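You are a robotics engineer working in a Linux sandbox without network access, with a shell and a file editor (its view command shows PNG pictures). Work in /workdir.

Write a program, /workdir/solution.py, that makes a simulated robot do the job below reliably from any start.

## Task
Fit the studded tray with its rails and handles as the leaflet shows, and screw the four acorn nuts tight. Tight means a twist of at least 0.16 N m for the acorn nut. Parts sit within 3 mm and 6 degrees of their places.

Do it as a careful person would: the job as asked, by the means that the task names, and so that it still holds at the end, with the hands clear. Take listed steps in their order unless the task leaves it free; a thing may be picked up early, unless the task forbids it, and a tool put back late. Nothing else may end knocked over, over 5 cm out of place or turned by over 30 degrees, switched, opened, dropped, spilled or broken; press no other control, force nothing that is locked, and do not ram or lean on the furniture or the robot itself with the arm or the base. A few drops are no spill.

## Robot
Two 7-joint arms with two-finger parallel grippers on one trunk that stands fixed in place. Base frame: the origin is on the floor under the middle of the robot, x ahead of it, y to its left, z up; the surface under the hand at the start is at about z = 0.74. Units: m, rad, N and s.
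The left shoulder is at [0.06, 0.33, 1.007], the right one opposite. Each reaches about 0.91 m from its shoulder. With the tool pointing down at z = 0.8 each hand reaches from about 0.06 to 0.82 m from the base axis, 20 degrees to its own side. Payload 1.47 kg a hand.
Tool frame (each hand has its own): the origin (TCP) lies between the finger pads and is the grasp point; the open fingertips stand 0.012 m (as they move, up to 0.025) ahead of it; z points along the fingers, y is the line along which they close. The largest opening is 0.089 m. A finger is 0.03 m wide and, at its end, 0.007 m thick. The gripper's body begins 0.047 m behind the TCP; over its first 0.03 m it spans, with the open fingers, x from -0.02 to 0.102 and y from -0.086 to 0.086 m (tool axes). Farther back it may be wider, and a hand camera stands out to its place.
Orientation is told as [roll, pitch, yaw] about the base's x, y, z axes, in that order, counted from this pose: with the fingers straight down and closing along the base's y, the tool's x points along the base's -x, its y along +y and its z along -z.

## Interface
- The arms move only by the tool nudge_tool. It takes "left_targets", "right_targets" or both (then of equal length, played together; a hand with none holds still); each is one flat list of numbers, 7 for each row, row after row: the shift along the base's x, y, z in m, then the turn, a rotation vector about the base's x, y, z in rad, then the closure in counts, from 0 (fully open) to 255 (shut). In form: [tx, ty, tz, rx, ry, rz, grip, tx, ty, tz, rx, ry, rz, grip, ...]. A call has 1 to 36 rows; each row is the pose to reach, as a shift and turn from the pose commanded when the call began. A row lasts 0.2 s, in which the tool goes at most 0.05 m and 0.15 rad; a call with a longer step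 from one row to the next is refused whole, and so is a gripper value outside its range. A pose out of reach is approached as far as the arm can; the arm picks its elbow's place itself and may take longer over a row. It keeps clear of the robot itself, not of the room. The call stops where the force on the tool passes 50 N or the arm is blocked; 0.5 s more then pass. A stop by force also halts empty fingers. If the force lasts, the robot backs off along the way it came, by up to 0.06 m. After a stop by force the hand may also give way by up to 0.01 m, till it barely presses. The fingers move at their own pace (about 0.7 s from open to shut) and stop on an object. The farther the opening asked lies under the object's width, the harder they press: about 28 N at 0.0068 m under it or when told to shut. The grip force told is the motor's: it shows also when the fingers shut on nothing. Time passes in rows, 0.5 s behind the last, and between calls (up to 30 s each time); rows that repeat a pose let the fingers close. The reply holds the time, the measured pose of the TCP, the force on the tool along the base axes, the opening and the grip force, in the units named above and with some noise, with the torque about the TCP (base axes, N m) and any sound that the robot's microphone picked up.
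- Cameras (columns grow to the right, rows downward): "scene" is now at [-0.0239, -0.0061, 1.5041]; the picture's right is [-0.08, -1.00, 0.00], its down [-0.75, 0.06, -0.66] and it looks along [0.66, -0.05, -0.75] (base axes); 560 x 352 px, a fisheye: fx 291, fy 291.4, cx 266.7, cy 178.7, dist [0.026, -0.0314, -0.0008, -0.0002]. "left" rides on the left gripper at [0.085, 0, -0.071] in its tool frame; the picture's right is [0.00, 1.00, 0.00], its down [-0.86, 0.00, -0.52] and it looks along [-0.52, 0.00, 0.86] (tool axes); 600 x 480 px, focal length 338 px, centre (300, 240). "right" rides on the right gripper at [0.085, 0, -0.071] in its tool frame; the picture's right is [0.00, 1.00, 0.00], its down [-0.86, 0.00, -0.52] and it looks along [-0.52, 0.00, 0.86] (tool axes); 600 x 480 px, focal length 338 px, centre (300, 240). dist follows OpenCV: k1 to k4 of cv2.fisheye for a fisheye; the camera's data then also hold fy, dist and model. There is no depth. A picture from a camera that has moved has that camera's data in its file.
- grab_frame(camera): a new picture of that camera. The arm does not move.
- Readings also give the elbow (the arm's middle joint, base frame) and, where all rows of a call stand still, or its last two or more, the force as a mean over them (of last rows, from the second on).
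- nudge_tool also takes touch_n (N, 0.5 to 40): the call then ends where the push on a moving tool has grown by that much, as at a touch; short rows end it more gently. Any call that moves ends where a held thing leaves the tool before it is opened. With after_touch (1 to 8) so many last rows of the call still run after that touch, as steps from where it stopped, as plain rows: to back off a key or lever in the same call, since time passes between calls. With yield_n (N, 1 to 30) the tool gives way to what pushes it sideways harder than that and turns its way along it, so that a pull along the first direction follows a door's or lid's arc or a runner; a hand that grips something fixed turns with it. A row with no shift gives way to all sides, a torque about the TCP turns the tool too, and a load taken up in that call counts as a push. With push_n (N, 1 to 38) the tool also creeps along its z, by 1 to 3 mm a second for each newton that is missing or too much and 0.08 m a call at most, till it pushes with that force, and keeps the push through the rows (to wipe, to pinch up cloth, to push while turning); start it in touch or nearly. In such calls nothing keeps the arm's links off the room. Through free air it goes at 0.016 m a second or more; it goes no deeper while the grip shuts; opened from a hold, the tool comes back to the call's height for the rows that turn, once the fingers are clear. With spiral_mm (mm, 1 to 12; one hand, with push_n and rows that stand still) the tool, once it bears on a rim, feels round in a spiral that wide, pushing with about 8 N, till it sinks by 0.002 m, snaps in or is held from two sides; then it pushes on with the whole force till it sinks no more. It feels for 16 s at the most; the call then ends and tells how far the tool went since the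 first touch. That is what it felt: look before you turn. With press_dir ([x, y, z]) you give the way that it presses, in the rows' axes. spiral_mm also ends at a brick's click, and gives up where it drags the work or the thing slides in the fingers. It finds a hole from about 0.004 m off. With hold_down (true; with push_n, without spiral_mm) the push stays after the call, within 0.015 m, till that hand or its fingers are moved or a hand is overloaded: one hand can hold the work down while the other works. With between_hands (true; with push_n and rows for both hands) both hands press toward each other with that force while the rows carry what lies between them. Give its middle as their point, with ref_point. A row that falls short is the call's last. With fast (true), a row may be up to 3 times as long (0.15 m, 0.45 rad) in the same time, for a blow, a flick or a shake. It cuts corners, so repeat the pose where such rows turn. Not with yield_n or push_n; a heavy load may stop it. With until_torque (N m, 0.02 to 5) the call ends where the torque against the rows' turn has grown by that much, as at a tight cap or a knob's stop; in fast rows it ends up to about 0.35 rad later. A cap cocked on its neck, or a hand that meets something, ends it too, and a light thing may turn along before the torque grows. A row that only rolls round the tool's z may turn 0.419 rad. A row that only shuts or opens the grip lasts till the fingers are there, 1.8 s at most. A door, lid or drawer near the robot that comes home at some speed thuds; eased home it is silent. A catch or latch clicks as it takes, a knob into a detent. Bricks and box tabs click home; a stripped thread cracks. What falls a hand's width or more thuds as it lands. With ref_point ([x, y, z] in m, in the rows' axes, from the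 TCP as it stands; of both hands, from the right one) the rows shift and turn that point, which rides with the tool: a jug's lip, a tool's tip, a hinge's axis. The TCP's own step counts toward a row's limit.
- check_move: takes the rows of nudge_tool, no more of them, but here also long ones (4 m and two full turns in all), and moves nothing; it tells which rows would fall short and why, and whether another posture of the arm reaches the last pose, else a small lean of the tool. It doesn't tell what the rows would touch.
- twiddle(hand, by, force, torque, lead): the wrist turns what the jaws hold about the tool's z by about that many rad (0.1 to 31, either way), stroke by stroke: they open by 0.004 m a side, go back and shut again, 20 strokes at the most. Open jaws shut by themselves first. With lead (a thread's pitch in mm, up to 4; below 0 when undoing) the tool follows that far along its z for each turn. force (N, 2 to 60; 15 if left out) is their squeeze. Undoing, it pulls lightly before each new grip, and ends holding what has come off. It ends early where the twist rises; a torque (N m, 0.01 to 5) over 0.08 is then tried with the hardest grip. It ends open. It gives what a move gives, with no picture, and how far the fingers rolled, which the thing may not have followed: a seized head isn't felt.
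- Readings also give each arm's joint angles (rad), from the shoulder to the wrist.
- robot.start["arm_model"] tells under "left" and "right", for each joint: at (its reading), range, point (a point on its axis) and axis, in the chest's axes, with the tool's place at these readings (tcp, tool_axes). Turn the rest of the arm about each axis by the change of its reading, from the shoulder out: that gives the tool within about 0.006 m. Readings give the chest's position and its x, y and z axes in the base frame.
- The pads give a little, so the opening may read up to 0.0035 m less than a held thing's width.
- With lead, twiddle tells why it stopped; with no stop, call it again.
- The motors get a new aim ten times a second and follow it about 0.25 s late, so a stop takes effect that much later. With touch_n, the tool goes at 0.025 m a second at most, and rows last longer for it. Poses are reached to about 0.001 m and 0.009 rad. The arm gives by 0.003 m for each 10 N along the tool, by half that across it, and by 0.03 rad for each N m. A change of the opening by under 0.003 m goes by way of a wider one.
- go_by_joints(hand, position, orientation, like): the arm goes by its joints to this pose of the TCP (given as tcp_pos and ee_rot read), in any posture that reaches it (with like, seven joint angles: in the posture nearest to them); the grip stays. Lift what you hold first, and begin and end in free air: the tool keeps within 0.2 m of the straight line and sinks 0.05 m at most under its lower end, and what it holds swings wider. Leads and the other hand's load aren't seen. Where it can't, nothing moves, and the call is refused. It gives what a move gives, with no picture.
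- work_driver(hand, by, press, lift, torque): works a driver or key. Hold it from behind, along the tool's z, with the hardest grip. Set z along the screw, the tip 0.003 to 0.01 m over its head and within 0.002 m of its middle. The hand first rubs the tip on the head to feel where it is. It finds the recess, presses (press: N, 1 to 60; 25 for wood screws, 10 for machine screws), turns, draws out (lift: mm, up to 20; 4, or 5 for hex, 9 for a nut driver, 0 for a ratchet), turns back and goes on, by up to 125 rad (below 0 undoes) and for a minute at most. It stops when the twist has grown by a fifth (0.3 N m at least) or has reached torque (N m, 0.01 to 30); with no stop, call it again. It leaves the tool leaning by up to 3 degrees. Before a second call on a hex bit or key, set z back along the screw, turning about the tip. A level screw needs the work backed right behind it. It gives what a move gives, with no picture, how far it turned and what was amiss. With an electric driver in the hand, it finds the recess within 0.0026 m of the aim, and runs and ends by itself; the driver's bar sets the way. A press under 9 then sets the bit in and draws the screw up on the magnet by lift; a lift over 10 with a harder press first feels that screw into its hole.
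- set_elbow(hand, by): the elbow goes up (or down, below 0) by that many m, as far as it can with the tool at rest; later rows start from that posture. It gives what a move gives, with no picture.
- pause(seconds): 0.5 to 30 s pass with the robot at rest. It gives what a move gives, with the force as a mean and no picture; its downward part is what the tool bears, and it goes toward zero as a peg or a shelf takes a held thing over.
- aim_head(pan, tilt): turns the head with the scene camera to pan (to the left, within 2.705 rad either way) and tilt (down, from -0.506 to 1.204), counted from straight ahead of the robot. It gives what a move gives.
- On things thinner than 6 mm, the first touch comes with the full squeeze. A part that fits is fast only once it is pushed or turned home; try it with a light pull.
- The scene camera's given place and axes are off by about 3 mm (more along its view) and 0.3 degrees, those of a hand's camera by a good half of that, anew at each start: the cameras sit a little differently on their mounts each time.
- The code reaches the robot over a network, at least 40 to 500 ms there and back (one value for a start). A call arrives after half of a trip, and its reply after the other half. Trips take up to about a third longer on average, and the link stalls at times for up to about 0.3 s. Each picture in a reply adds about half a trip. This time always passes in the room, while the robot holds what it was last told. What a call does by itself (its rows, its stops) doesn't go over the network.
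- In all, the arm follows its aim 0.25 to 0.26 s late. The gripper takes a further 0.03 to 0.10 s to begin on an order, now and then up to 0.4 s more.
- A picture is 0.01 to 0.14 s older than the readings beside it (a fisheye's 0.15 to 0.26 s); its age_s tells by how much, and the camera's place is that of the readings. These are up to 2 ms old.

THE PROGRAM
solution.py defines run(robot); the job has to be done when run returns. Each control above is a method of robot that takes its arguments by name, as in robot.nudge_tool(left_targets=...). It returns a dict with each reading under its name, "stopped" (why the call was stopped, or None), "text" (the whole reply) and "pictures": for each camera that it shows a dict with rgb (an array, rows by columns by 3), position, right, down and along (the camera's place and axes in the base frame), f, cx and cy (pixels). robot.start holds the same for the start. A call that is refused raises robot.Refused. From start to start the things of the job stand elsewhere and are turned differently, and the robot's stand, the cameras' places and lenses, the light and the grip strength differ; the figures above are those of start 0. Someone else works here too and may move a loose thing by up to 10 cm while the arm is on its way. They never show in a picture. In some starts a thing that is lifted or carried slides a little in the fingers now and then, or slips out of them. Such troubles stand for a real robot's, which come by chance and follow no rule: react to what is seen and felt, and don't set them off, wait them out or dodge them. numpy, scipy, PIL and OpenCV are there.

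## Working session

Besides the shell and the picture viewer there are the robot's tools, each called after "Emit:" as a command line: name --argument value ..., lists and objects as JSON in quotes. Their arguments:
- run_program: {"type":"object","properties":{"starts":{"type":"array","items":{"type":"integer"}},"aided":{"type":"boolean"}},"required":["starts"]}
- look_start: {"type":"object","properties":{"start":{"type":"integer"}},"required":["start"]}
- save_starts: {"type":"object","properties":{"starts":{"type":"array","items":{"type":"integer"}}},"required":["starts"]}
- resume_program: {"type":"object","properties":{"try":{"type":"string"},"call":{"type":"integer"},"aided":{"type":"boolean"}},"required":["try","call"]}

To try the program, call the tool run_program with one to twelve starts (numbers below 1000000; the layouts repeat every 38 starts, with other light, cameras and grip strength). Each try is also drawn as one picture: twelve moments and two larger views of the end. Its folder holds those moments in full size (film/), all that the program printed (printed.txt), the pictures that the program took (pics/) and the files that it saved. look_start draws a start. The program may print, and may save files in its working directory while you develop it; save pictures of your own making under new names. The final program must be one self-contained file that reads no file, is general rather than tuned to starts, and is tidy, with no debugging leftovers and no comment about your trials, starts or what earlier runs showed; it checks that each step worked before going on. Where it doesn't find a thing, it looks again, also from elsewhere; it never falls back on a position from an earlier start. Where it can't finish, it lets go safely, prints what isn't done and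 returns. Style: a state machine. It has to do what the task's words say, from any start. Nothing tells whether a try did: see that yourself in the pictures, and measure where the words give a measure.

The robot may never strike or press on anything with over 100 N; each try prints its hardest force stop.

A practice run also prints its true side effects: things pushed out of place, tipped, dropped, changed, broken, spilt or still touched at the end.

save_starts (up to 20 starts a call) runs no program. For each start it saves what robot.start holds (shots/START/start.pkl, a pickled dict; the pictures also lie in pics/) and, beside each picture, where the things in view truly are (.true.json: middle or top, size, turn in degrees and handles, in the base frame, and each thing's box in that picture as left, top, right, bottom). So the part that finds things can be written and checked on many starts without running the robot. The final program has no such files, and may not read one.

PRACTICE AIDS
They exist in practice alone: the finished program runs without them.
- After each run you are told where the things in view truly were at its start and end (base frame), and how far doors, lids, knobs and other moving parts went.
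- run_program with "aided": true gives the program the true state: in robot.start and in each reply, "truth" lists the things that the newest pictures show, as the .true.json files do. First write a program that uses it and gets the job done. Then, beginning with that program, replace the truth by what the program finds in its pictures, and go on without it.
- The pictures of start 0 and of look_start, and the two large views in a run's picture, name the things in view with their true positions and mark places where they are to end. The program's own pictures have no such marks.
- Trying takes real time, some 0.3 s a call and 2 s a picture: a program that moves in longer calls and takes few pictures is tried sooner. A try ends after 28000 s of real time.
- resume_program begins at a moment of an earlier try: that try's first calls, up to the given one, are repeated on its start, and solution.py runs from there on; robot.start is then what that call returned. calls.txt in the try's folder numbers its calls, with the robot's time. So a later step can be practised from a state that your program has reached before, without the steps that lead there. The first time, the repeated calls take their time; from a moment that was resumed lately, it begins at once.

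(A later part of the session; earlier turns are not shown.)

```bash
cd /workdir; cat build.sh; wc -l src/*.py; cat src/dev.py
```

```text
#!/bin/bash
# ./build.sh dev : with logging;  ./build.sh : final
cd /workdir
if [ "$1" = dev ]; then cat src/[a-z]_*.py src/dev.py $2 > solution.py; else cat src/[a-z]_*.py | grep -v '#DEV$' > solution.py; fi
python -m py_compile solution.py && wc -l solution.py
  199 src/a_geometry.py
  412 src/b_vision.py
  158 src/c_arm.py
   27 src/collect.py
  160 src/core.py
  101 src/d_terrain.py
   43 src/dev.py
  169 src/e_planner.py
  483 src/f_job.py
   14 src/test1.py
 1766 total


import pickle, time  #DEV
np.set_printoptions(precision=4, suppress=True, linewidth=200)  #DEV
LOG = open('log.txt', 'w')  #DEV
def note(*a): LOG.write(' '.join(('%.4f' % x) if isinstance(x, float) else str(x) for x in a) + '\n'); LOG.flush()  #DEV
COUNT = [0]; TRUTH = [[]]; KEPT = [0]  #DEV
NAMES = {'baluster': 'brass baluster', 'nut': 'acorn nut', 'rail': 'side rail', 'handle': 'arched handle', 'tray': 'studded tray'}  #DEV
def trace(link, control, arguments, reply):  #DEV
    COUNT[0] += 1  #DEV
    if 'truth' in reply: TRUTH[0] = reply['truth']  #DEV
    extra = {a: b for a, b in reply.items() if not a.startswith(('left_', 'right_', 'chest', 'head', 'stops so far', 'stopped in', 'left joints', 'right joints')) and a not in ('text', 'clock', 'truth', 'pictures', 'stopped')}  #DEV
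    if control == 'grab_frame': return  #DEV
    h = 'left' if 'left_targets' in arguments or arguments.get('hand') == 'left' else 'right'  #DEV
    if control == 'set_elbow': extra = {}  #DEV
    if extra or reply['stopped'] and not ('touch_n' in arguments or 'until_torque' in arguments):  #DEV
        note('   #%d' % COUNT[0], control[:5], reply['clock'], h[0], reply[h + '_tcp_pos'], 'F', reply[h + '_contact_force'], 'T', reply[h + '_wrist_torque'], 'w', reply[h + '_gripper_width'], (reply['stopped'] or '').replace('the force on the tool changed by as much as was asked', 'touch')[:70], ('EXTRA ' + str(extra)[:200]) if extra else '', reply[h + '_joint angles'] if extra else '')  #DEV
def pack(view, **more):  #DEV
    pic = dict(view.picture); pic['rgb'] = cv2.imencode('.jpg', pic['rgb'], [cv2.IMWRITE_JPEG_QUALITY, 98, cv2.IMWRITE_JPEG_SAMPLING_FACTOR, cv2.IMWRITE_JPEG_SAMPLING_FACTOR_444])[1]  #DEV
    return dict(pic=pic, hand=view.arm.name, truth=view.truth, mount=view.arm.mount.copy(), read=view.read, **more)  #DEV
def keep(tag, views, **more):  #DEV
    KEPT[0] += 1; note('  kept %03d_%s' % (KEPT[0], tag), 'call', COUNT[0])  #DEV
    pickle.dump([pack(v, tag=tag, **more) for v in views], open('%03d_%s.pkl' % (KEPT[0], tag), 'wb'))  #DEV
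def true_one(thing):  #DEV
    c = thing.p + thing.R[:, 2] * 0.021 * (thing.kind in ('handle', 'tray'))  #DEV
    T = [t for t in TRUTH[0] if t['name'] == NAMES[thing.kind]]  #DEV
    return c, min(T, key=lambda t: np.linalg.norm(c - t['centre']), default=None)  #DEV
def error(thing):  #DEV
    c, t = true_one(thing)  #DEV
    return 'err %.1f %.1f %.1f tilt %d' % (*((c - t['centre']) / MM), t['tilt']) if t else ''  #DEV
def log_held(job, view):  #DEV
    arm = job.arm; thing = job.held.carried(arm.p, arm.R); m = Match([view], thing, 0.015)  #DEV
    across = unit(np.cross(arm.R[:, 1], m.ray)); fit = m.fit(thing, [across, arm.R[:, 1]], [], (2, 1, 0.5, 0.25)); c, t = true_one(thing)  #DEV
    note('  held %.2f %.2f' % (thing.cover, fit.cover), 'fit', (fit.p - thing.p) @ arm.R / MM, 'true', ((t['centre'] - c) @ arm.R / MM, t['tilt']) if t else '', arm.width, arm.reading('contact_force'), arm.reading('joint angles'))  #DEV
def dump(job):  #DEV
    flat = lambda t: t and (t.kind, t.p, t.R, t.cover)  #DEV
    STATES.append(dict(call=COUNT[0], board=flat(job.board), tray=flat(job.tray), loose=[flat(t) for t in job.loose], filled=set(job.filled), slack=set(job.slack), unchecked=set(job.unchecked), stale=job.stale, clock=job.link.state['clock'], arms=[(a.name, a.mount.copy()) for a in job.arms]))  #DEV
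    pickle.dump((STATES, cv2.imencode('.png', np.uint8(np.clip((job.clutter - TABLE) * 500 + 0.5, 0, 255)))[1]), open('states.pkl', 'wb'))  #DEV
STATES = []  #DEV
def log_confirm(job, views, seat, part):  #DEV
    empty = [Match(views, t, 0.015).rate(t).cover for t in job.seated([k for k, x in enumerate(SEATS) if x.kind == part.kind and k not in job.filled])]  #DEV
    note('  confirm', part.kind, seat, '%.2f' % part.cover, error(part), 'empty', np.round(empty, 2))  #DEV
    keep('confirm', views, part=(part.kind, part.p, part.R))  #DEV
```

```bash
cd /workdir; sed -n 1,420p src/f_job.py
```

```text
# ---------------------------------------------------------------- the job

SURVEY = [(0.3, (0, 0.4)), (0.25, (0.4, 0)), (0.2, (0, 0)), (0.25, (-0.45, 0)), (0.25, (0, -0.45)), (0, (0, 0.2))]
HEAD_POSES = [(0.0, 0.95), (0.3, 0.8), (-0.3, 1.1)]
SPIRAL = [0.67 * MM * k ** 0.5 * heading(3 * k ** 0.5) for k in range(1, 43)]
BACK_OFF, THREAD, NUT_GAP = 25 * MM, 6.5 * MM, 31 * MM
TIGHT = 0.16
PATIENCE = 15


class Job:
    """A state machine: each state is a method that does one step, checks it and returns the next state."""

    def __init__(self, robot):
        self.link = Link(robot)
        self.arms = [Arm(self.link, 'left'), Arm(self.link, 'right')]
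        self.board = self.tray = self.fixtures = self.part = self.plan = self.held = None
        self.tumblers, self.clutter = [], np.full(SPACE.size[::-1], TABLE, np.float32)
        self.loose, self.filled, self.unchecked, self.slack = [], set(), set(), set()
        self.surveys, self.setbacks, self.calibrated, self.stale = 0, collections.Counter(), False, True

    def run(self, state=None):
        state = state or self.choose
        while state:
            note('==', state.__name__, self.link.state['clock'], self.arm.name)  #DEV
            try:
                state = state()
            except (Trouble, ValueError, cv2.error) as trouble:
                print(f'{state.__name__}: {trouble}')
                note('!!!!', state.__name__, trouble)  #DEV
                self.setbacks[self.due] += 1
                state = self.recover if self.setbacks[self.due] < PATIENCE + 4 else self.finish
            dump(self)  #DEV

    # ------------------------------------------------------------ what is known

    @property
    def arm(self):
        return self.arms[0]

    @property
    def unfinished(self):
        return [seat.kind for k, seat in enumerate(SEATS) if k not in self.filled or k in self.slack]

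    @property
    def due(self):
        """The kind of part that the leaflet asks for next."""
        return next(iter(self.unfinished), None)

    def seated(self, seats):
        return [SEATS[k].carried(self.tray.p, self.tray.R) for k in seats]

    def others(self):
        """All parts but the one that is being dealt with."""
        return [part for part in self.loose if part is not self.part] + self.seated(self.filled)

    def terrain(self, parts=None):
        parts = self.loose + self.seated(self.filled) if parts is None else parts
        return Terrain(self.clutter, [thing for thing in (self.board, self.tray) if thing] + parts)

    def plan_part(self):
        seats = [k for k, seat in enumerate(SEATS) if seat.kind == self.part.kind == self.due and k not in self.filled]
        luck = 0.01 + 0.1 * self.setbacks[self.due]
        return plan_step(self.part, seats, self.board, self.tray, self.arms, self.terrain(self.others()), luck)

    # ------------------------------------------------------------ moves that several states share

    def park(self, arm):
        self.terrain().travel(arm, *arm.parking)

    def use(self, arm):
        if arm is not self.arm:
            self.park(self.arm)
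            self.arms.reverse()

    def backed_off(self, p, R):
        """For a hand's pose: the place a little back along the fingers, and the one over that, above all things."""
        back = p - BACK_OFF * R[:, 2]
        return back, back + max(0.005 - self.terrain().headroom(back, R, Arm.OPEN), 0.01) * UP

    def withdraw(self):
        self.arm.go(*[(place, self.arm.R) for place in self.backed_off(self.arm.p, self.arm.R)])

    def reach(self, p, R, gap):
        """Brings the open fingers from above to a pose, feeling their way."""
        self.arm.grip(gap)
        for place, within in (self.backed_off(p, R)[0], 1.2 * MM), (p, 0.7 * MM):
            if self.arm.creep(place, R, 3) and np.linalg.norm(self.arm.p - place) > 3 * MM:
                raise Trouble('something is in the way of the fingers')
            self.arm.settle(place, R, within)

    def let_go(self):
        self.arm.grip(self.plan.gap)
        self.held = None
        self.withdraw()

    def work_down(self, way, enough, lowest):
        """Presses the part down till the hand rests low enough or gets to its lowest; while it hangs, it follows the way."""
        arm, sank = self.arm, np.inf
        while arm.p[2] > lowest and (sank > MM or arm.p[2] > enough):
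            if sank > MM:
                poses = [(arm.p, arm.R)] * min(int((arm.p[2] - lowest) / (3 * MM)) + 2, 14)
            elif way:
                poses, way = way[:6], way[6:]
            else:
                raise Trouble(f'the {self.held.kind} does not go onto its stud')
            sank = arm.press(poses)
            note('  press', len(way), 'sank %.1f over %.1f' % (sank / MM, (arm.p[2] - lowest) / MM), np.round((arm.p - self.held.frame_at(self.plan.goal.thing)[0])[:2] / MM, 1), arm.reading('contact_force'))  #DEV
            if not arm.holding:
                raise Trouble(f'the {self.held.kind} has left the fingers')

    def stroke(self, rows, calls=1, **options):
        """Takes a new grip on the nut and turns it as far as the handle's leg allows; returns the twist after each call."""
        arm, grip, goal = self.arm, self.plan.grip, self.plan.goal.thing

        def arc(p, R, end, count):
            angle = end - rotvec(R @ grip.held.frame_at(goal)[1].T)[2]
            return [(p + (R - T @ R) @ grip.held.p, T @ R) for T in (turn(angle * (k + 1) / count * UP) for k in range(count))]

        start, twists = (arm.p, arm.R), []
        if self.held:
            self.held, self.nut_place = None, np.append(grip.held.carried(*start).p[:2], goal.p[2])
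        else:
            arm.play([start] + arc(*start, SWING, 3), [NUT_GAP] * 4, fast=True)
            start = grip.held.frame_at(Thing('nut', self.nut_place, turn(SWING * UP) @ goal.R))
        poses, lead = arc(*start, -SWING, rows), arm.route(start)
        gaps = [arm.gap] * len(lead) + [grip.width - 0.011] * (1 + rows // calls)
        for k in range(calls):
            if k:
                stopped = arm.play(arm.route(poses[k], swing=0.145), **options)
            else:
                stopped = arm.play(lead + [start] + poses[:rows // calls], gaps, **options)
            if not arm.holding or stopped and 'torque' not in stopped:
                raise Trouble(f'the stroke went wrong: {stopped or "the nut is gone"}')
            twists.append(arm.reading('wrist_torque')[2])
        return twists

    def see(self, terrain, target, distance, dislike):
        """A list with a view of the target, empty if the hand has no place to see it from."""
        self.arm.gap = Arm.OPEN
        pose = terrain.viewpoint(self.arm, target, distance, dislike)
        if pose is None:
            return []
        terrain.travel(self.arm, *pose)
        return [self.arm.look()]

    def see_around(self, targets, distance, slant):
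        """Views of the targets, each from another side."""
        views, sides, terrain = [], [], self.terrain()

        def dislike(back, _):
            nearest = np.min([angle_between(back, side) for side in sides + [-UP]], axis=0)
            return 50 * abs(angle_between(back, UP) - slant) + 80 * np.maximum(1.4 * slant - nearest, 0)

        for target in targets:
            views += self.see(terrain, target, distance, dislike)
            sides += [unit(view.position - target) for view in views[-1:]]
        return views

    def track_tray(self, views):
        """Checks the tray's pose in the views, and takes it anew from more views if it has shifted."""
        for more in (0, 3):
            views = views + self.see_around([self.tray.p + 0.04 * (-1) ** k * self.tray.R[:, 0] for k in range(more)], 0.23, 0.3)
            sightings = [(view, *sight_tray(view.without(self.seated(self.filled)), self.tray)) for view in views]
            sightings = [sighting for sighting in sightings if sighting[1].score >= 15]
            if sightings:
                tray = fit_rings([(view, marks) for view, _, marks in sightings], sightings[0][1])
                shift = np.linalg.norm(self.tray.local(STUDS @ tray.R.T + tray.p) - STUDS, axis=1).max()
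                note('  tray', more, len(sightings), tray.score, tray.cover, 'shift %.2f' % (shift / MM), error(tray))  #DEV
                if tray.score >= 30 and tray.cover >= 6 and (more or shift < 0.6 * MM):
                    self.tray = tray if more else self.tray
                    return
        self.stale = True
        raise Trouble('the tray is not where it was')

    # ------------------------------------------------------------ states

    def choose(self):
        """Takes up the next part that is due or, if none can be got at, one that lies in its way."""
        if self.setbacks[self.due] > PATIENCE:
            return self.finish
        if self.stale or self.unchecked or self.slack:
            return self.survey if self.stale else self.confirm if self.unchecked else self.return_to_nut
        if not self.due:
            return self.finish
        if not self.filled and self.surveys < 4 and footing(self.tray, self.board).min() < 2 * MM:
            return self.secure_tray
        wanted = [part for part in self.loose if part.kind == self.due]
        near = [part for part in self.loose if part not in wanted and any(apart(part.p, one.p) < 0.1 for one in wanted)]
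        for self.part in wanted + near:
            plan = self.plan_part()
            if plan:
                self.use(plan.arm)
                return self.inspect
        self.stale = True
        raise Trouble(f'no hand can get at a {self.due}' if wanted else f'no loose {self.due} is in sight')

    def survey(self):
        """Finds the board, the tray, the things around them and the loose parts; each survey looks from other places."""
        self.surveys += 1
        for arm in self.arms:
            self.park(arm)
        pan, tilt = HEAD_POSES[(self.surveys - 1) % len(HEAD_POSES)]
        self.link.call('aim_head', pan=pan, tilt=tilt)
        scene = View(self.link.call('grab_frame', camera='scene')['pictures']['scene'])
        board = find_slab([scene], Grid((0.6, 0), (0.45, 0.7), 5 * MM), 'board', FELT)
        note('  board', board.cover, board.p)  #DEV
        if board.cover < 0.15:
            raise Trouble('the board is not in sight')
        views, sightings, terrain = [], [], self.terrain()
        for arm in list(self.arms):
            self.use(arm)
            for y, (ahead, aside) in SURVEY:
                wish = turn(UP * (self.surveys - 1)) @ unit([ahead, aside * arm.side, 1])
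                views += self.see(terrain, board.p + [0, y * arm.side, 0], 0.38, lambda back, _: 100 * angle_between(back, wish))
            tray = find_slab(views, Grid(board.p, (0.24, 0.4), 4 * MM), 'tray', TRAY_FLOOR)
            for k, wish in enumerate(() if self.calibrated else np.linspace(-2, 2, 6) * arm.side):
                for view in self.see(terrain, tray.p + 0.05 * (-1) ** k * tray.R[:, 0], 0.23, lambda back, twist:
                                     30 * abs(twist - wish) + 30 * abs(angle_between(back, UP) - 0.44 * (k % 3 == 1))):
                    sightings.append((view, sight_tray(view, tray)[1]))
        keep('survey', views)  #DEV
        if self.calibrated:
            self.tray = min(twins(tray), key=lambda twin: np.linalg.norm(twin.R - self.tray.R))
            self.track_tray([])
        else:
            self.calibrate(sightings, tray)
        for view in views:
            view.place(view.arm.mount)
        self.board = Match(views, board, 0.02, len(views)).fit(board, LEVEL, [UP], (4, 2, 1, 0.5))
        self.board.R = self.board.R @ turn(UP * np.pi * (self.board.R[0, 0] < 0))
        self.map_clutter(views)
        self.loose = find_parts(views, self.board, self.tray, self.clutter, self.seated(self.filled))
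        self.loose.sort(key=lambda part: (part.cover < 0.3 or part.in_sight < 0.85, -round(part.tilt),
                                          part.p[0] if part.kind == 'rail' else -part.p[1]))
        for part in self.loose: note('  found', part.kind, round(np.degrees(part.tilt)), '%.2f' % part.cover, part.p, error(part))  #DEV
        self.stale = False
        return self.choose

    def calibrate(self, sightings, tray):
        """Finds how the cameras sit on the hands, from close views of the tray."""
        tray = fit_rings(sightings, tray, self.arms)
        note('  calibrated', tray.score, sum(len(marks) for _, marks in sightings), error(tray), *[arm.mount * 1000 for arm in self.arms])  #DEV
        if tray.score < max(200, 0.8 * sum(len(marks) for _, marks in sightings)):
            for arm in self.arms:
                arm.mount = np.zeros(9)
            raise Trouble('the cameras do not agree on the tray')
        self.tray, self.calibrated = tray, True

    def map_clutter(self, views):
        """Maps what stands around the board: the large things once, before a part can have rolled against them."""
        seen = find_tumblers(views, self.board)
        self.tumblers = seen + [old for old in self.tumblers if all(apart(old.p, new.p) > 0.03 for new in seen)]
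        if self.fixtures is None:
            self.fixtures = find_fixtures([view.without(seen) for view in views], self.board)
        self.clutter = fill(self.fixtures.copy(), [SPACE.cells(tumbler.outline()[0]) for tumbler in self.tumblers], 0.8)

    def secure_tray(self):
        """Takes a corner of the tray that overhangs the board by its stud, lifts it a little and slides it onto the board."""
        self.stale = True
        stud, shift = safer_footing(self.tray, self.board, Terrain(self.clutter, [self.board] + self.loose))
        grasp = Thing('baluster', stud + 0.025 * UP)
        plan = plan_move(grasp, fitting_grips('baluster'), sources(grasp), self.arms, self.terrain(), 0.01)
        if not plan:
            raise Trouble('no hand can get at the stud')
        self.use(plan.arm)
        arm, (p, R) = plan.arm, plan.grip.held.frame_at(plan.source)
        self.terrain().travel(arm, self.backed_off(p + 0.02 * UP, R)[1], R)
        self.reach(p, R, plan.gap)
        arm.grip(0)
        note('  secure', footing(self.tray, self.board) / MM, shift / MM, plan.grip.lean, arm.width, arm.reading('contact_force'))  #DEV
        if not 3 * MM < arm.width < 8 * MM:
            raise Trouble('the fingers did not get the stud')
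        arm.follow(arm.route((p + 3 * MM * UP, R), (p + 3 * MM * UP + shift, R), (p + shift, R), step=3 * MM))
        note('  secured', arm.width, arm.reading('contact_force'), arm.reading('wrist_torque'))  #DEV
        arm.grip(plan.gap)
        self.withdraw()
        return self.choose

    def inspect(self):
        """Looks at the part from close by, to tell what it is and just how it lies."""
        guess = self.part
        reach = {'rail': 0.07, 'handle': 0.03}.get(guess.kind, 0)
        views = self.see_around([guess.p + k * reach * guess.R[:, 0] for k in (1, 0, -1)], 0.2, 0.7 if guess.kind in SMALL else 0.45)
        views = [view.without(self.others()) for view in views]
        part = recognise(views, guess, levels_under(guess, self.board, self.tray), (1.5, 0.7, 0.3))
        note('  seen', part.kind, round(np.degrees(part.tilt)), '%.2f' % part.cover, part.p, error(part), 'moved %.1f' % (apart(part.p, guess.p) / MM), len(views))  #DEV
        keep('inspect', views, part=(part.kind, part.p, part.R))  #DEV
        self.loose.remove(guess)
        if len(views) < 2 or part.cover < 0.35 or not plausible(part, views):
            self.stale = sum(other.kind == guess.kind for other in self.loose) < self.unfinished.count(guess.kind)
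            raise Trouble(f'the {guess.kind} is not where it was')
        self.part = part
        self.loose.insert(0, part)
        self.plan = self.plan_part() if part.kind == guess.kind and apart(part.p, guess.p) < 0.015 else None
        if not self.plan:
            self.setbacks[self.due] += 0.5
            return self.choose
        note('  plan', self.plan.arm.name, '%.2f' % self.plan.merit, 'gap', self.plan.gap, 'lean', np.array(self.plan.grip.lean), 'held', self.plan.grip.held.p / MM, 'seat', self.plan.goal.seat, self.plan.goal.thing.p, round(np.degrees(self.plan.goal.thing.tilt)))  #DEV
        return self.pick

    def pick(self):
        """Takes a last look from above the part, goes down round it and grips it."""
        plan, part = self.plan, self.part
        self.use(plan.arm)
        arm, (p, R) = plan.arm, plan.grip.held.frame_at(plan.source)
        self.terrain().travel(arm, self.backed_off(p, R)[1], R)
        view = arm.look().without(self.others())
        keep('hover', [view], part=(part.kind, part.p, part.R))  #DEV
        now = Match([view], part, 0.015).fit(part, LEVEL, [], (2, 1, 0.5))
        note('  hover %.2f %.2f' % (now.cover, now.in_sight), (now.p - part.p) @ R / MM, 'pose', arm.reading('joint angles'), 'ease %.2f' % arm.ease(p, R))  #DEV
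        in_sight = now.in_sight > 0.3 and not hidden(cv2.dilate(self.clutter, disc(21)), part.p, unit(view.position - part.p))
        if in_sight and (now.cover < 0.2 or apart(now.p, part.p) > (3 if part.kind in SMALL else 4.5) * MM):
            raise Trouble(f'the {part.kind} has moved')
        self.reach(p, R, plan.gap)
        shift = (p - arm.p) @ arm.R * [1, 0, 1]
        arm.grip(max(plan.grip.width - 0.011, 0))
        note('  gripped', arm.width, 'shift', shift / MM, arm.reading('contact_force'), arm.reading('grip_force'))  #DEV
        if abs(arm.width - plan.grip.width) > 1 * MM + 0.13 * plan.grip.width:
            raise Trouble(f'the fingers did not get the {part.kind}')
        self.loose.remove(part)
        self.held = plan.grip.held.moved(shift)
        return self.carry

    def carry(self):
        """Brings the part above its goal and, before it is fitted, looks whether it still lies in the fingers as it did."""
        arm, goal = self.arm, self.plan.goal
        p, R = self.held.frame_at(goal.thing)
        rise = 0.025 if goal.seat is None else STUD_TOP + 0.015 - goal.thing.foot
        droop = 0.6 if self.held.kind == 'handle' and abs(self.held.p[0]) > 0.05 else 0.08
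        load = skin(self.held.solid(), 8 * MM)
        self.terrain().travel(arm, p + rise * UP, R, [load @ turn([0, angle, 0]) for angle in (-droop, droop)])
        if not arm.holding:
            raise Trouble(f'the {self.held.kind} has left the fingers')
        if goal.seat is None:
            return self.set_down
        part, view = self.held.carried(arm.p, arm.R), arm.look()
        keep('held', [view], part=(self.held.kind, self.held.p, self.held.R))  #DEV
        log_held(self, view)  #DEV
        if Match([view], part, 0.015).rate(part).cover < 0.2:
            raise Trouble(f'the {part.kind} has slid in the fingers')
        return self.start_nut if part.kind == 'nut' else self.slide_on

    def set_down(self):
        """Lowers the part till it touches, and lets go."""
        arm, goal = self.arm, self.plan.goal.thing
        arm.lower(self.held.frame_at(goal)[0][2] - 0.03)
        part = self.held.carried(arm.p, arm.R)
        note('  set down', (part.p - goal.p) / MM, arm.width)  #DEV
        self.loose.insert(0, part if part.tilt > 0.5 or part.kind not in SMALL else Thing(part.kind, part.p))
        self.setbacks[self.due] += 0.4
        self.let_go()
        return self.choose

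    def slide_on(self):
        """Slides a baluster, rail or handle down its studs and lets it go there."""
        arm, goal, kind = self.arm, self.plan.goal, self.held.kind
        p, R = self.held.frame_at(goal.thing)
        top = p[2] + STUD_TOP - goal.thing.foot
        arm.settle(np.append(p[:2], top + 0.005), R)
        way = [(p + step, turn(0.012 * np.sin(k) * (kind != 'baluster') * UP) @ R) for k, step in enumerate(SPIRAL)]
        if kind == 'baluster':
            self.work_down(way, top - 0.02, p[2])
        else:
            self.work_down(way, p[2] + 3 * MM, p[2] - 5 * MM)
            if arm.p[2] < p[2] - 4 * MM:
                raise Trouble(f'the {kind} finds nothing to rest on')
        self.filled.add(goal.seat)
        self.unchecked.add(goal.seat)
        self.let_go()
        return self.choose

    def start_nut(self):
        """Lands the nut a little aside on its stud's tip, and slides it over till it drops onto the thread."""
        arm, goal = self.arm, self.plan.goal
        p, R = self.held.frame_at(goal.thing.moved(0, SWING * UP))
        top = p[2] + STUD_TOP - goal.thing.foot
        arm.settle(np.append(p[:2], top + 0.004) + 5 * MM * R[:, 1], R)
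        self.work_down([], np.inf, top - 0.008)
        if arm.p[2] < top - 0.007:
            raise Trouble('the nut does not meet its stud')
        way = [p + k * MM * R[:, 1] for k in (4, 3, 2, 1, 0, 0)] + [p + step for step in SPIRAL]
        self.work_down([(place, R) for place in way], arm.p[2] - 1.3 * MM, top - 0.012)
        self.filled.add(goal.seat)
        self.slack.add(goal.seat)
        self.held = None
        return self.screw

    def return_to_nut(self):
        """Puts the open fingers round a nut that is on its stud but not tight."""
        seat = min(self.slack)
        nut, = self.seated([seat])
        self.plan = plan_move(nut, fitting_grips('nut'), seat_goals(self.tray, [seat]), self.arms, self.terrain(), 0.3)
        if not self.plan:
            raise Trouble('no hand can get at the nut on its stud')
        self.use(self.plan.arm)
        p, R = self.plan.grip.held.frame_at(self.plan.goal.thing)
        self.terrain().travel(self.arm, self.backed_off(p, R)[1], R)
        self.reach(p, R, self.plan.gap)
        return self.screw

    def screw(self):
        """Runs the nut down its stud till it begins to resist."""
        for count in range(45):  #DEV
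            twist = self.stroke(9, until_torque=2.5 * TIGHT)[0]  #DEV
            if twist > TIGHT / 2:  #DEV
                note('  snug after', count + 1, twist)  #DEV
                return self.tighten  #DEV
        raise Trouble('the nut does not run down its stud')  #DEV
        for _ in range(45):
            if self.stroke(9, until_torque=2.5 * TIGHT)[0] > TIGHT / 2:
                return self.tighten
        raise Trouble('the nut does not run down its stud')

    def tighten(self):
        """Draws the nut up with brisk strokes, in which the pads bite best, and reads in slow ones what twist it withstands."""
        twists = []
        for series in range(5):
            for _ in range(5):
```

```bash
cd /workdir; sed -n 420,490p src/f_job.py; cat src/c_arm.py
```

```text
            for _ in range(5):
                self.stroke(3, fast=True)
            latest = self.stroke(10, calls=10)
            twists += latest
            log_nut(self, latest)  #DEV
            if max(latest) < 0.7 * TIGHT:
                self.setbacks['nut'] += 0.25
                return self.screw if self.setbacks['nut'] < PATIENCE else self.recover
            if series and sum(twist > 1.1 * TIGHT for twist in twists) >= 3:
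                self.slack.remove(self.plan.goal.seat)
                self.unchecked.add(self.plan.goal.seat)
                self.let_go()
                return self.choose
        raise Trouble('the nut does not get tight')

    def confirm(self):
        """Looks whether a part sits on its seat and the tray is still in place."""
        seat = min(self.unchecked)
        views = self.see_around([(self.seated([seat])[0].p + self.tray.p) / 2] * 2, 0.23, 0.45)
        self.track_tray(views)
        part = self.seated([seat])[0].moved(THREAD / 2 * UP * (seat in self.slack))
        Match(views, part, 0.015).rate(part)
        log_confirm(self, views, seat, part)  #DEV
        self.unchecked.remove(seat)
        if part.cover < 0.25:
            self.filled.remove(seat)
            self.slack.discard(seat)
            self.stale = True
            raise Trouble(f'the {part.kind} is not on its seat')
        return self.choose

    def recover(self):
        """Puts back what the hand still holds, or else frees the hand and notes what has to be looked at again."""
        arm, goal = self.arm, self.plan and self.plan.goal
        if self.held:
            self.stale = True
            if not arm.holding and goal.seat is not None and apart(self.held.carried(arm.p, arm.R).p, goal.thing.p) < 0.015:
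                self.filled.add(goal.seat)
                self.unchecked.add(goal.seat)
                self.slack.update([goal.seat] if self.held.kind == 'nut' else [])
            elif arm.holding and goal.thing is not self.plan.source:
                self.plan = self.plan._replace(goal=Goal(self.plan.source, 0, None))
                return self.carry
            elif arm.holding:
                arm.lower(TABLE + 0.02)
        self.held = None
        self.unchecked |= self.slack
        self.loose.sort(key=lambda part: part is self.part)
        if arm.gap < Arm.OPEN:
            arm.grip(arm.width + 8 * MM)
            self.withdraw()
        return self.choose

    def finish(self):
        """Takes the hands away and tells what is left to do."""
        for arm in self.arms:
            with contextlib.suppress(Trouble):
                self.park(arm)
        left = collections.Counter(self.unfinished)
        print('Not done: ' + ', '.join(f'{count} x {kind}' for kind, count in left.items()) if left else 'The tray is done.')


def run(robot):
    Job(robot).run()


# ---------------------------------------------------------------- the arms

class Link:
    """The robot with its latest readings."""

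    def __init__(self, robot):
        self.robot, self.state = robot, robot.start

    def call(self, control, **arguments):
        try:
            reply = getattr(self.robot, control)(**arguments)
        except self.robot.Refused as refusal:
            raise Trouble(f'{control} was refused: {refusal}') from refusal
        if 'left_tcp_pos' in reply:
            self.state = reply
        trace(self, control, arguments, reply)  #DEV
        return reply


class Arm:
    """One arm; its mount holds the corrections to its camera's place and axes and to its own place."""

    OPEN = 0.089
    UPPER, FORE, FORE_DIP, WRIST_OUT, WRIST_BACK = 0.2977, 0.351, 0.222, 0.076, 0.247

    def __init__(self, link, name):
        self.link, self.name, self.side = link, name, 1 if name == 'left' else -1
        self.shoulder = np.add(link.state['chest position'], link.state['arm_model'][name]['point'][0])
        self.mount, self.gap = np.zeros(9), self.OPEN

    def reading(self, key):
        return np.array(self.link.state[f'{self.name}_{key}'], float)

    @property
    def p(self):
        return self.reading('tcp_pos') + self.mount[6:]

    @property
    def R(self):
        return Rotation.from_euler('xyz', self.reading('ee_rot')).as_matrix() @ TOOL_DOWN

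    @property
    def width(self):
        return float(self.reading('gripper_width'))

    @property
    def holding(self):
        return self.width > self.gap + 4 * MM

    def posture(self, p, R):
        """For tool poses, with the elbow up: the wrist's place, the bend and roll there, and the hand's twist."""
        x, z = R[..., 0], R[..., 2]
        out = unit((p - self.shoulder) * [1, 1, 0])
        for _ in range(4):
            wrist = p - self.WRIST_BACK * z - self.WRIST_OUT * out
            along = unit(wrist - self.shoulder)
            stretch = np.clip(dot(wrist - self.shoulder, along), 0.1, self.UPPER + self.FORE - 1e-4)[..., None]
            dip = np.arccos((stretch ** 2 + self.FORE ** 2 - self.UPPER ** 2) / (2 * stretch * self.FORE)) + self.FORE_DIP
            fore = np.cos(dip) * along - np.sin(dip) * square_to(UP, along)
            out = square_to(fore, z)
        twist = np.arctan2(dot(np.cross(out, x), z), dot(out, x))
        return wrist, angle_between(fore, z), angle_between(out, square_to(UP, fore)), twist

    def ease(self, p, R):
        """How far inside its limits the arm is at tool poses: 1 is comfortable, below 0 out of reach."""
        wrist, bend, roll, twist = self.posture(p, R)
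        stretch = np.linalg.norm(wrist - self.shoulder, axis=-1)
        margins = [(0.638 - stretch) / 0.05, (stretch - 0.2) / 0.05, (2.65 - abs(twist)) / 0.4, (bend - 0.2) / 0.5,
                   (2.3 - bend) / 0.3, (1.9 - roll) / 0.5, (wrist[..., 0] - 0.14) / 0.05, (wrist[..., 2] - 0.83) / 0.02,
                   (self.side * wrist[..., 1] + 0.2) / 0.05]
        return np.minimum(np.min(margins, axis=0), 1.0)

    def route(self, *waypoints, step=0.04, swing=0.13):
        """Row poses through the waypoints; the hand turns the way round that keeps it off its stop."""
        p0, R0 = self.p, self.R
        joint = -self.side * self.reading('joint angles')[6]
        twist = joint + wrap(self.posture(p0, R0)[3] - joint)
        poses = []
        for p1, R1 in waypoints:
            tip = lean(R0[:, 2], R1[:, 2])
            roll = rotvec((turn(tip) @ R0).T @ R1)[2]
            goal = self.posture(p1, R1)[3]
            if apart(p0, p1) > 0.05 or abs(roll) > 0.5:
                roll += 2 * np.pi * np.round((goal - twist - roll) / (2 * np.pi))
                twist = goal
            count = int(max(np.linalg.norm(p1 - p0) / step, np.hypot(roll, np.linalg.norm(tip)) / swing)) + 1
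            poses += [(p0 + s * (p1 - p0), turn(s * tip) @ R0 @ turn(s * roll * UP)) for s in np.arange(1, count + 1) / count]
            p0, R0 = p1, R1
        return poses

    def play(self, poses, gaps=None, **options):
        """One call of rows; returns why it stopped, if it did."""
        gaps = gaps or [self.gap] * len(poses)
        self.gap, p0, R0 = gaps[-1], self.p, self.R
        rows = [[*(p - p0), *rotvec(R @ R0.T), np.clip(255 * (1 - gap / self.OPEN), 0, 255)] for (p, R), gap in zip(poses, gaps)]
        return self.link.call('nudge_tool', **{f'{self.name}_targets': np.ravel(rows).tolist()}, **options)['stopped']

    def follow(self, poses):
        for k in range(0, len(poses), 20):
            lead = self.route(poses[k], step=0.048, swing=0.145)
            stopped = 'it is far off its way' if len(lead) > 6 else self.play(lead + (poses + poses[-1:])[k + 1:k + 21])
            if stopped:
                raise Trouble(f'the {self.name} arm was stopped: {stopped}')
        if np.linalg.norm(self.p - poses[-1][0]) > 0.02:
            raise Trouble(f'the {self.name} arm fell short')

    def go(self, *waypoints):
        self.follow(self.route(*waypoints))

    def settle(self, p, R, within=0.7 * MM):
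        for _ in range(4):
            slant = np.linalg.norm(rotvec(R @ self.R.T))
            if apart(self.p, p) < within and abs(self.p[2] - p[2]) < 3 * within and slant < 7 * within:
                return
            self.play(self.route((p, R)))
        if np.linalg.norm(self.p - p) > 3 * MM:
            raise Trouble(f'the {self.name} arm cannot hold its pose')

    def creep(self, p, R, force):
        """Goes straight to a pose, slowly; tells whether a touch ended the move."""
        return bool(self.play(self.route((p, R), step=max(0.005, np.linalg.norm(p - self.p) / 35)), touch_n=force))

    def lower(self, z):
        return self.creep(np.append(self.p[:2], z), self.R, 2.5)

    def press(self, poses):
        """Presses lightly down while passing over the poses; returns how far the hand sank."""
        z = self.p[2]
        self.play([(np.append(p[:2], z), R) for p, R in poses], push_n=4, press_dir=[0, 0, -1])
        return z - self.p[2]

    def grip(self, gap):
        self.play([(self.p, self.R)], [gap])

    def look(self):
        view = View(self.link.call('grab_frame', camera=self.name)['pictures'][self.name], self)  #DEV
        view.truth, view.read = TRUTH[0], {k: v for k, v in self.link.state.items() if k.startswith(('left_', 'right_', 'clock'))}  #DEV
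        return view  #DEV
        return View(self.link.call('grab_frame', camera=self.name)['pictures'][self.name], self)

    @property
    def parking(self):
        return np.array([0.46, 0.55 * self.side, 1.03]), tool_axes(0.3 * self.side)

    def raise_elbow(self):
        """Brings an elbow that has swung aside back up; an arm that has swung right over starts again from its parking pose."""
        for _ in range(2):
            if abs(self.reading('joint angles')[2]) > 0.6:
                self.link.call('set_elbow', hand=self.name, by=0.2)
        joints = self.reading('joint angles')
        if abs(joints[2]) > 1.5 or abs(joints[4]) > 2.3 or joints[5] < 0:
            note('  UNTANGLE', joints)  #DEV
            p, R = self.parking
            self.play(self.route((np.append(self.p[:2], max(self.p[2], p[2])), self.R)))
            self.link.call('go_by_joints', hand=self.name, position=p.tolist(), like=[0, 0.2, 0, 1.7, 0, 1.4, 0],
                           orientation=Rotation.from_matrix(R @ TOOL_DOWN).as_euler('xyz').tolist())
```

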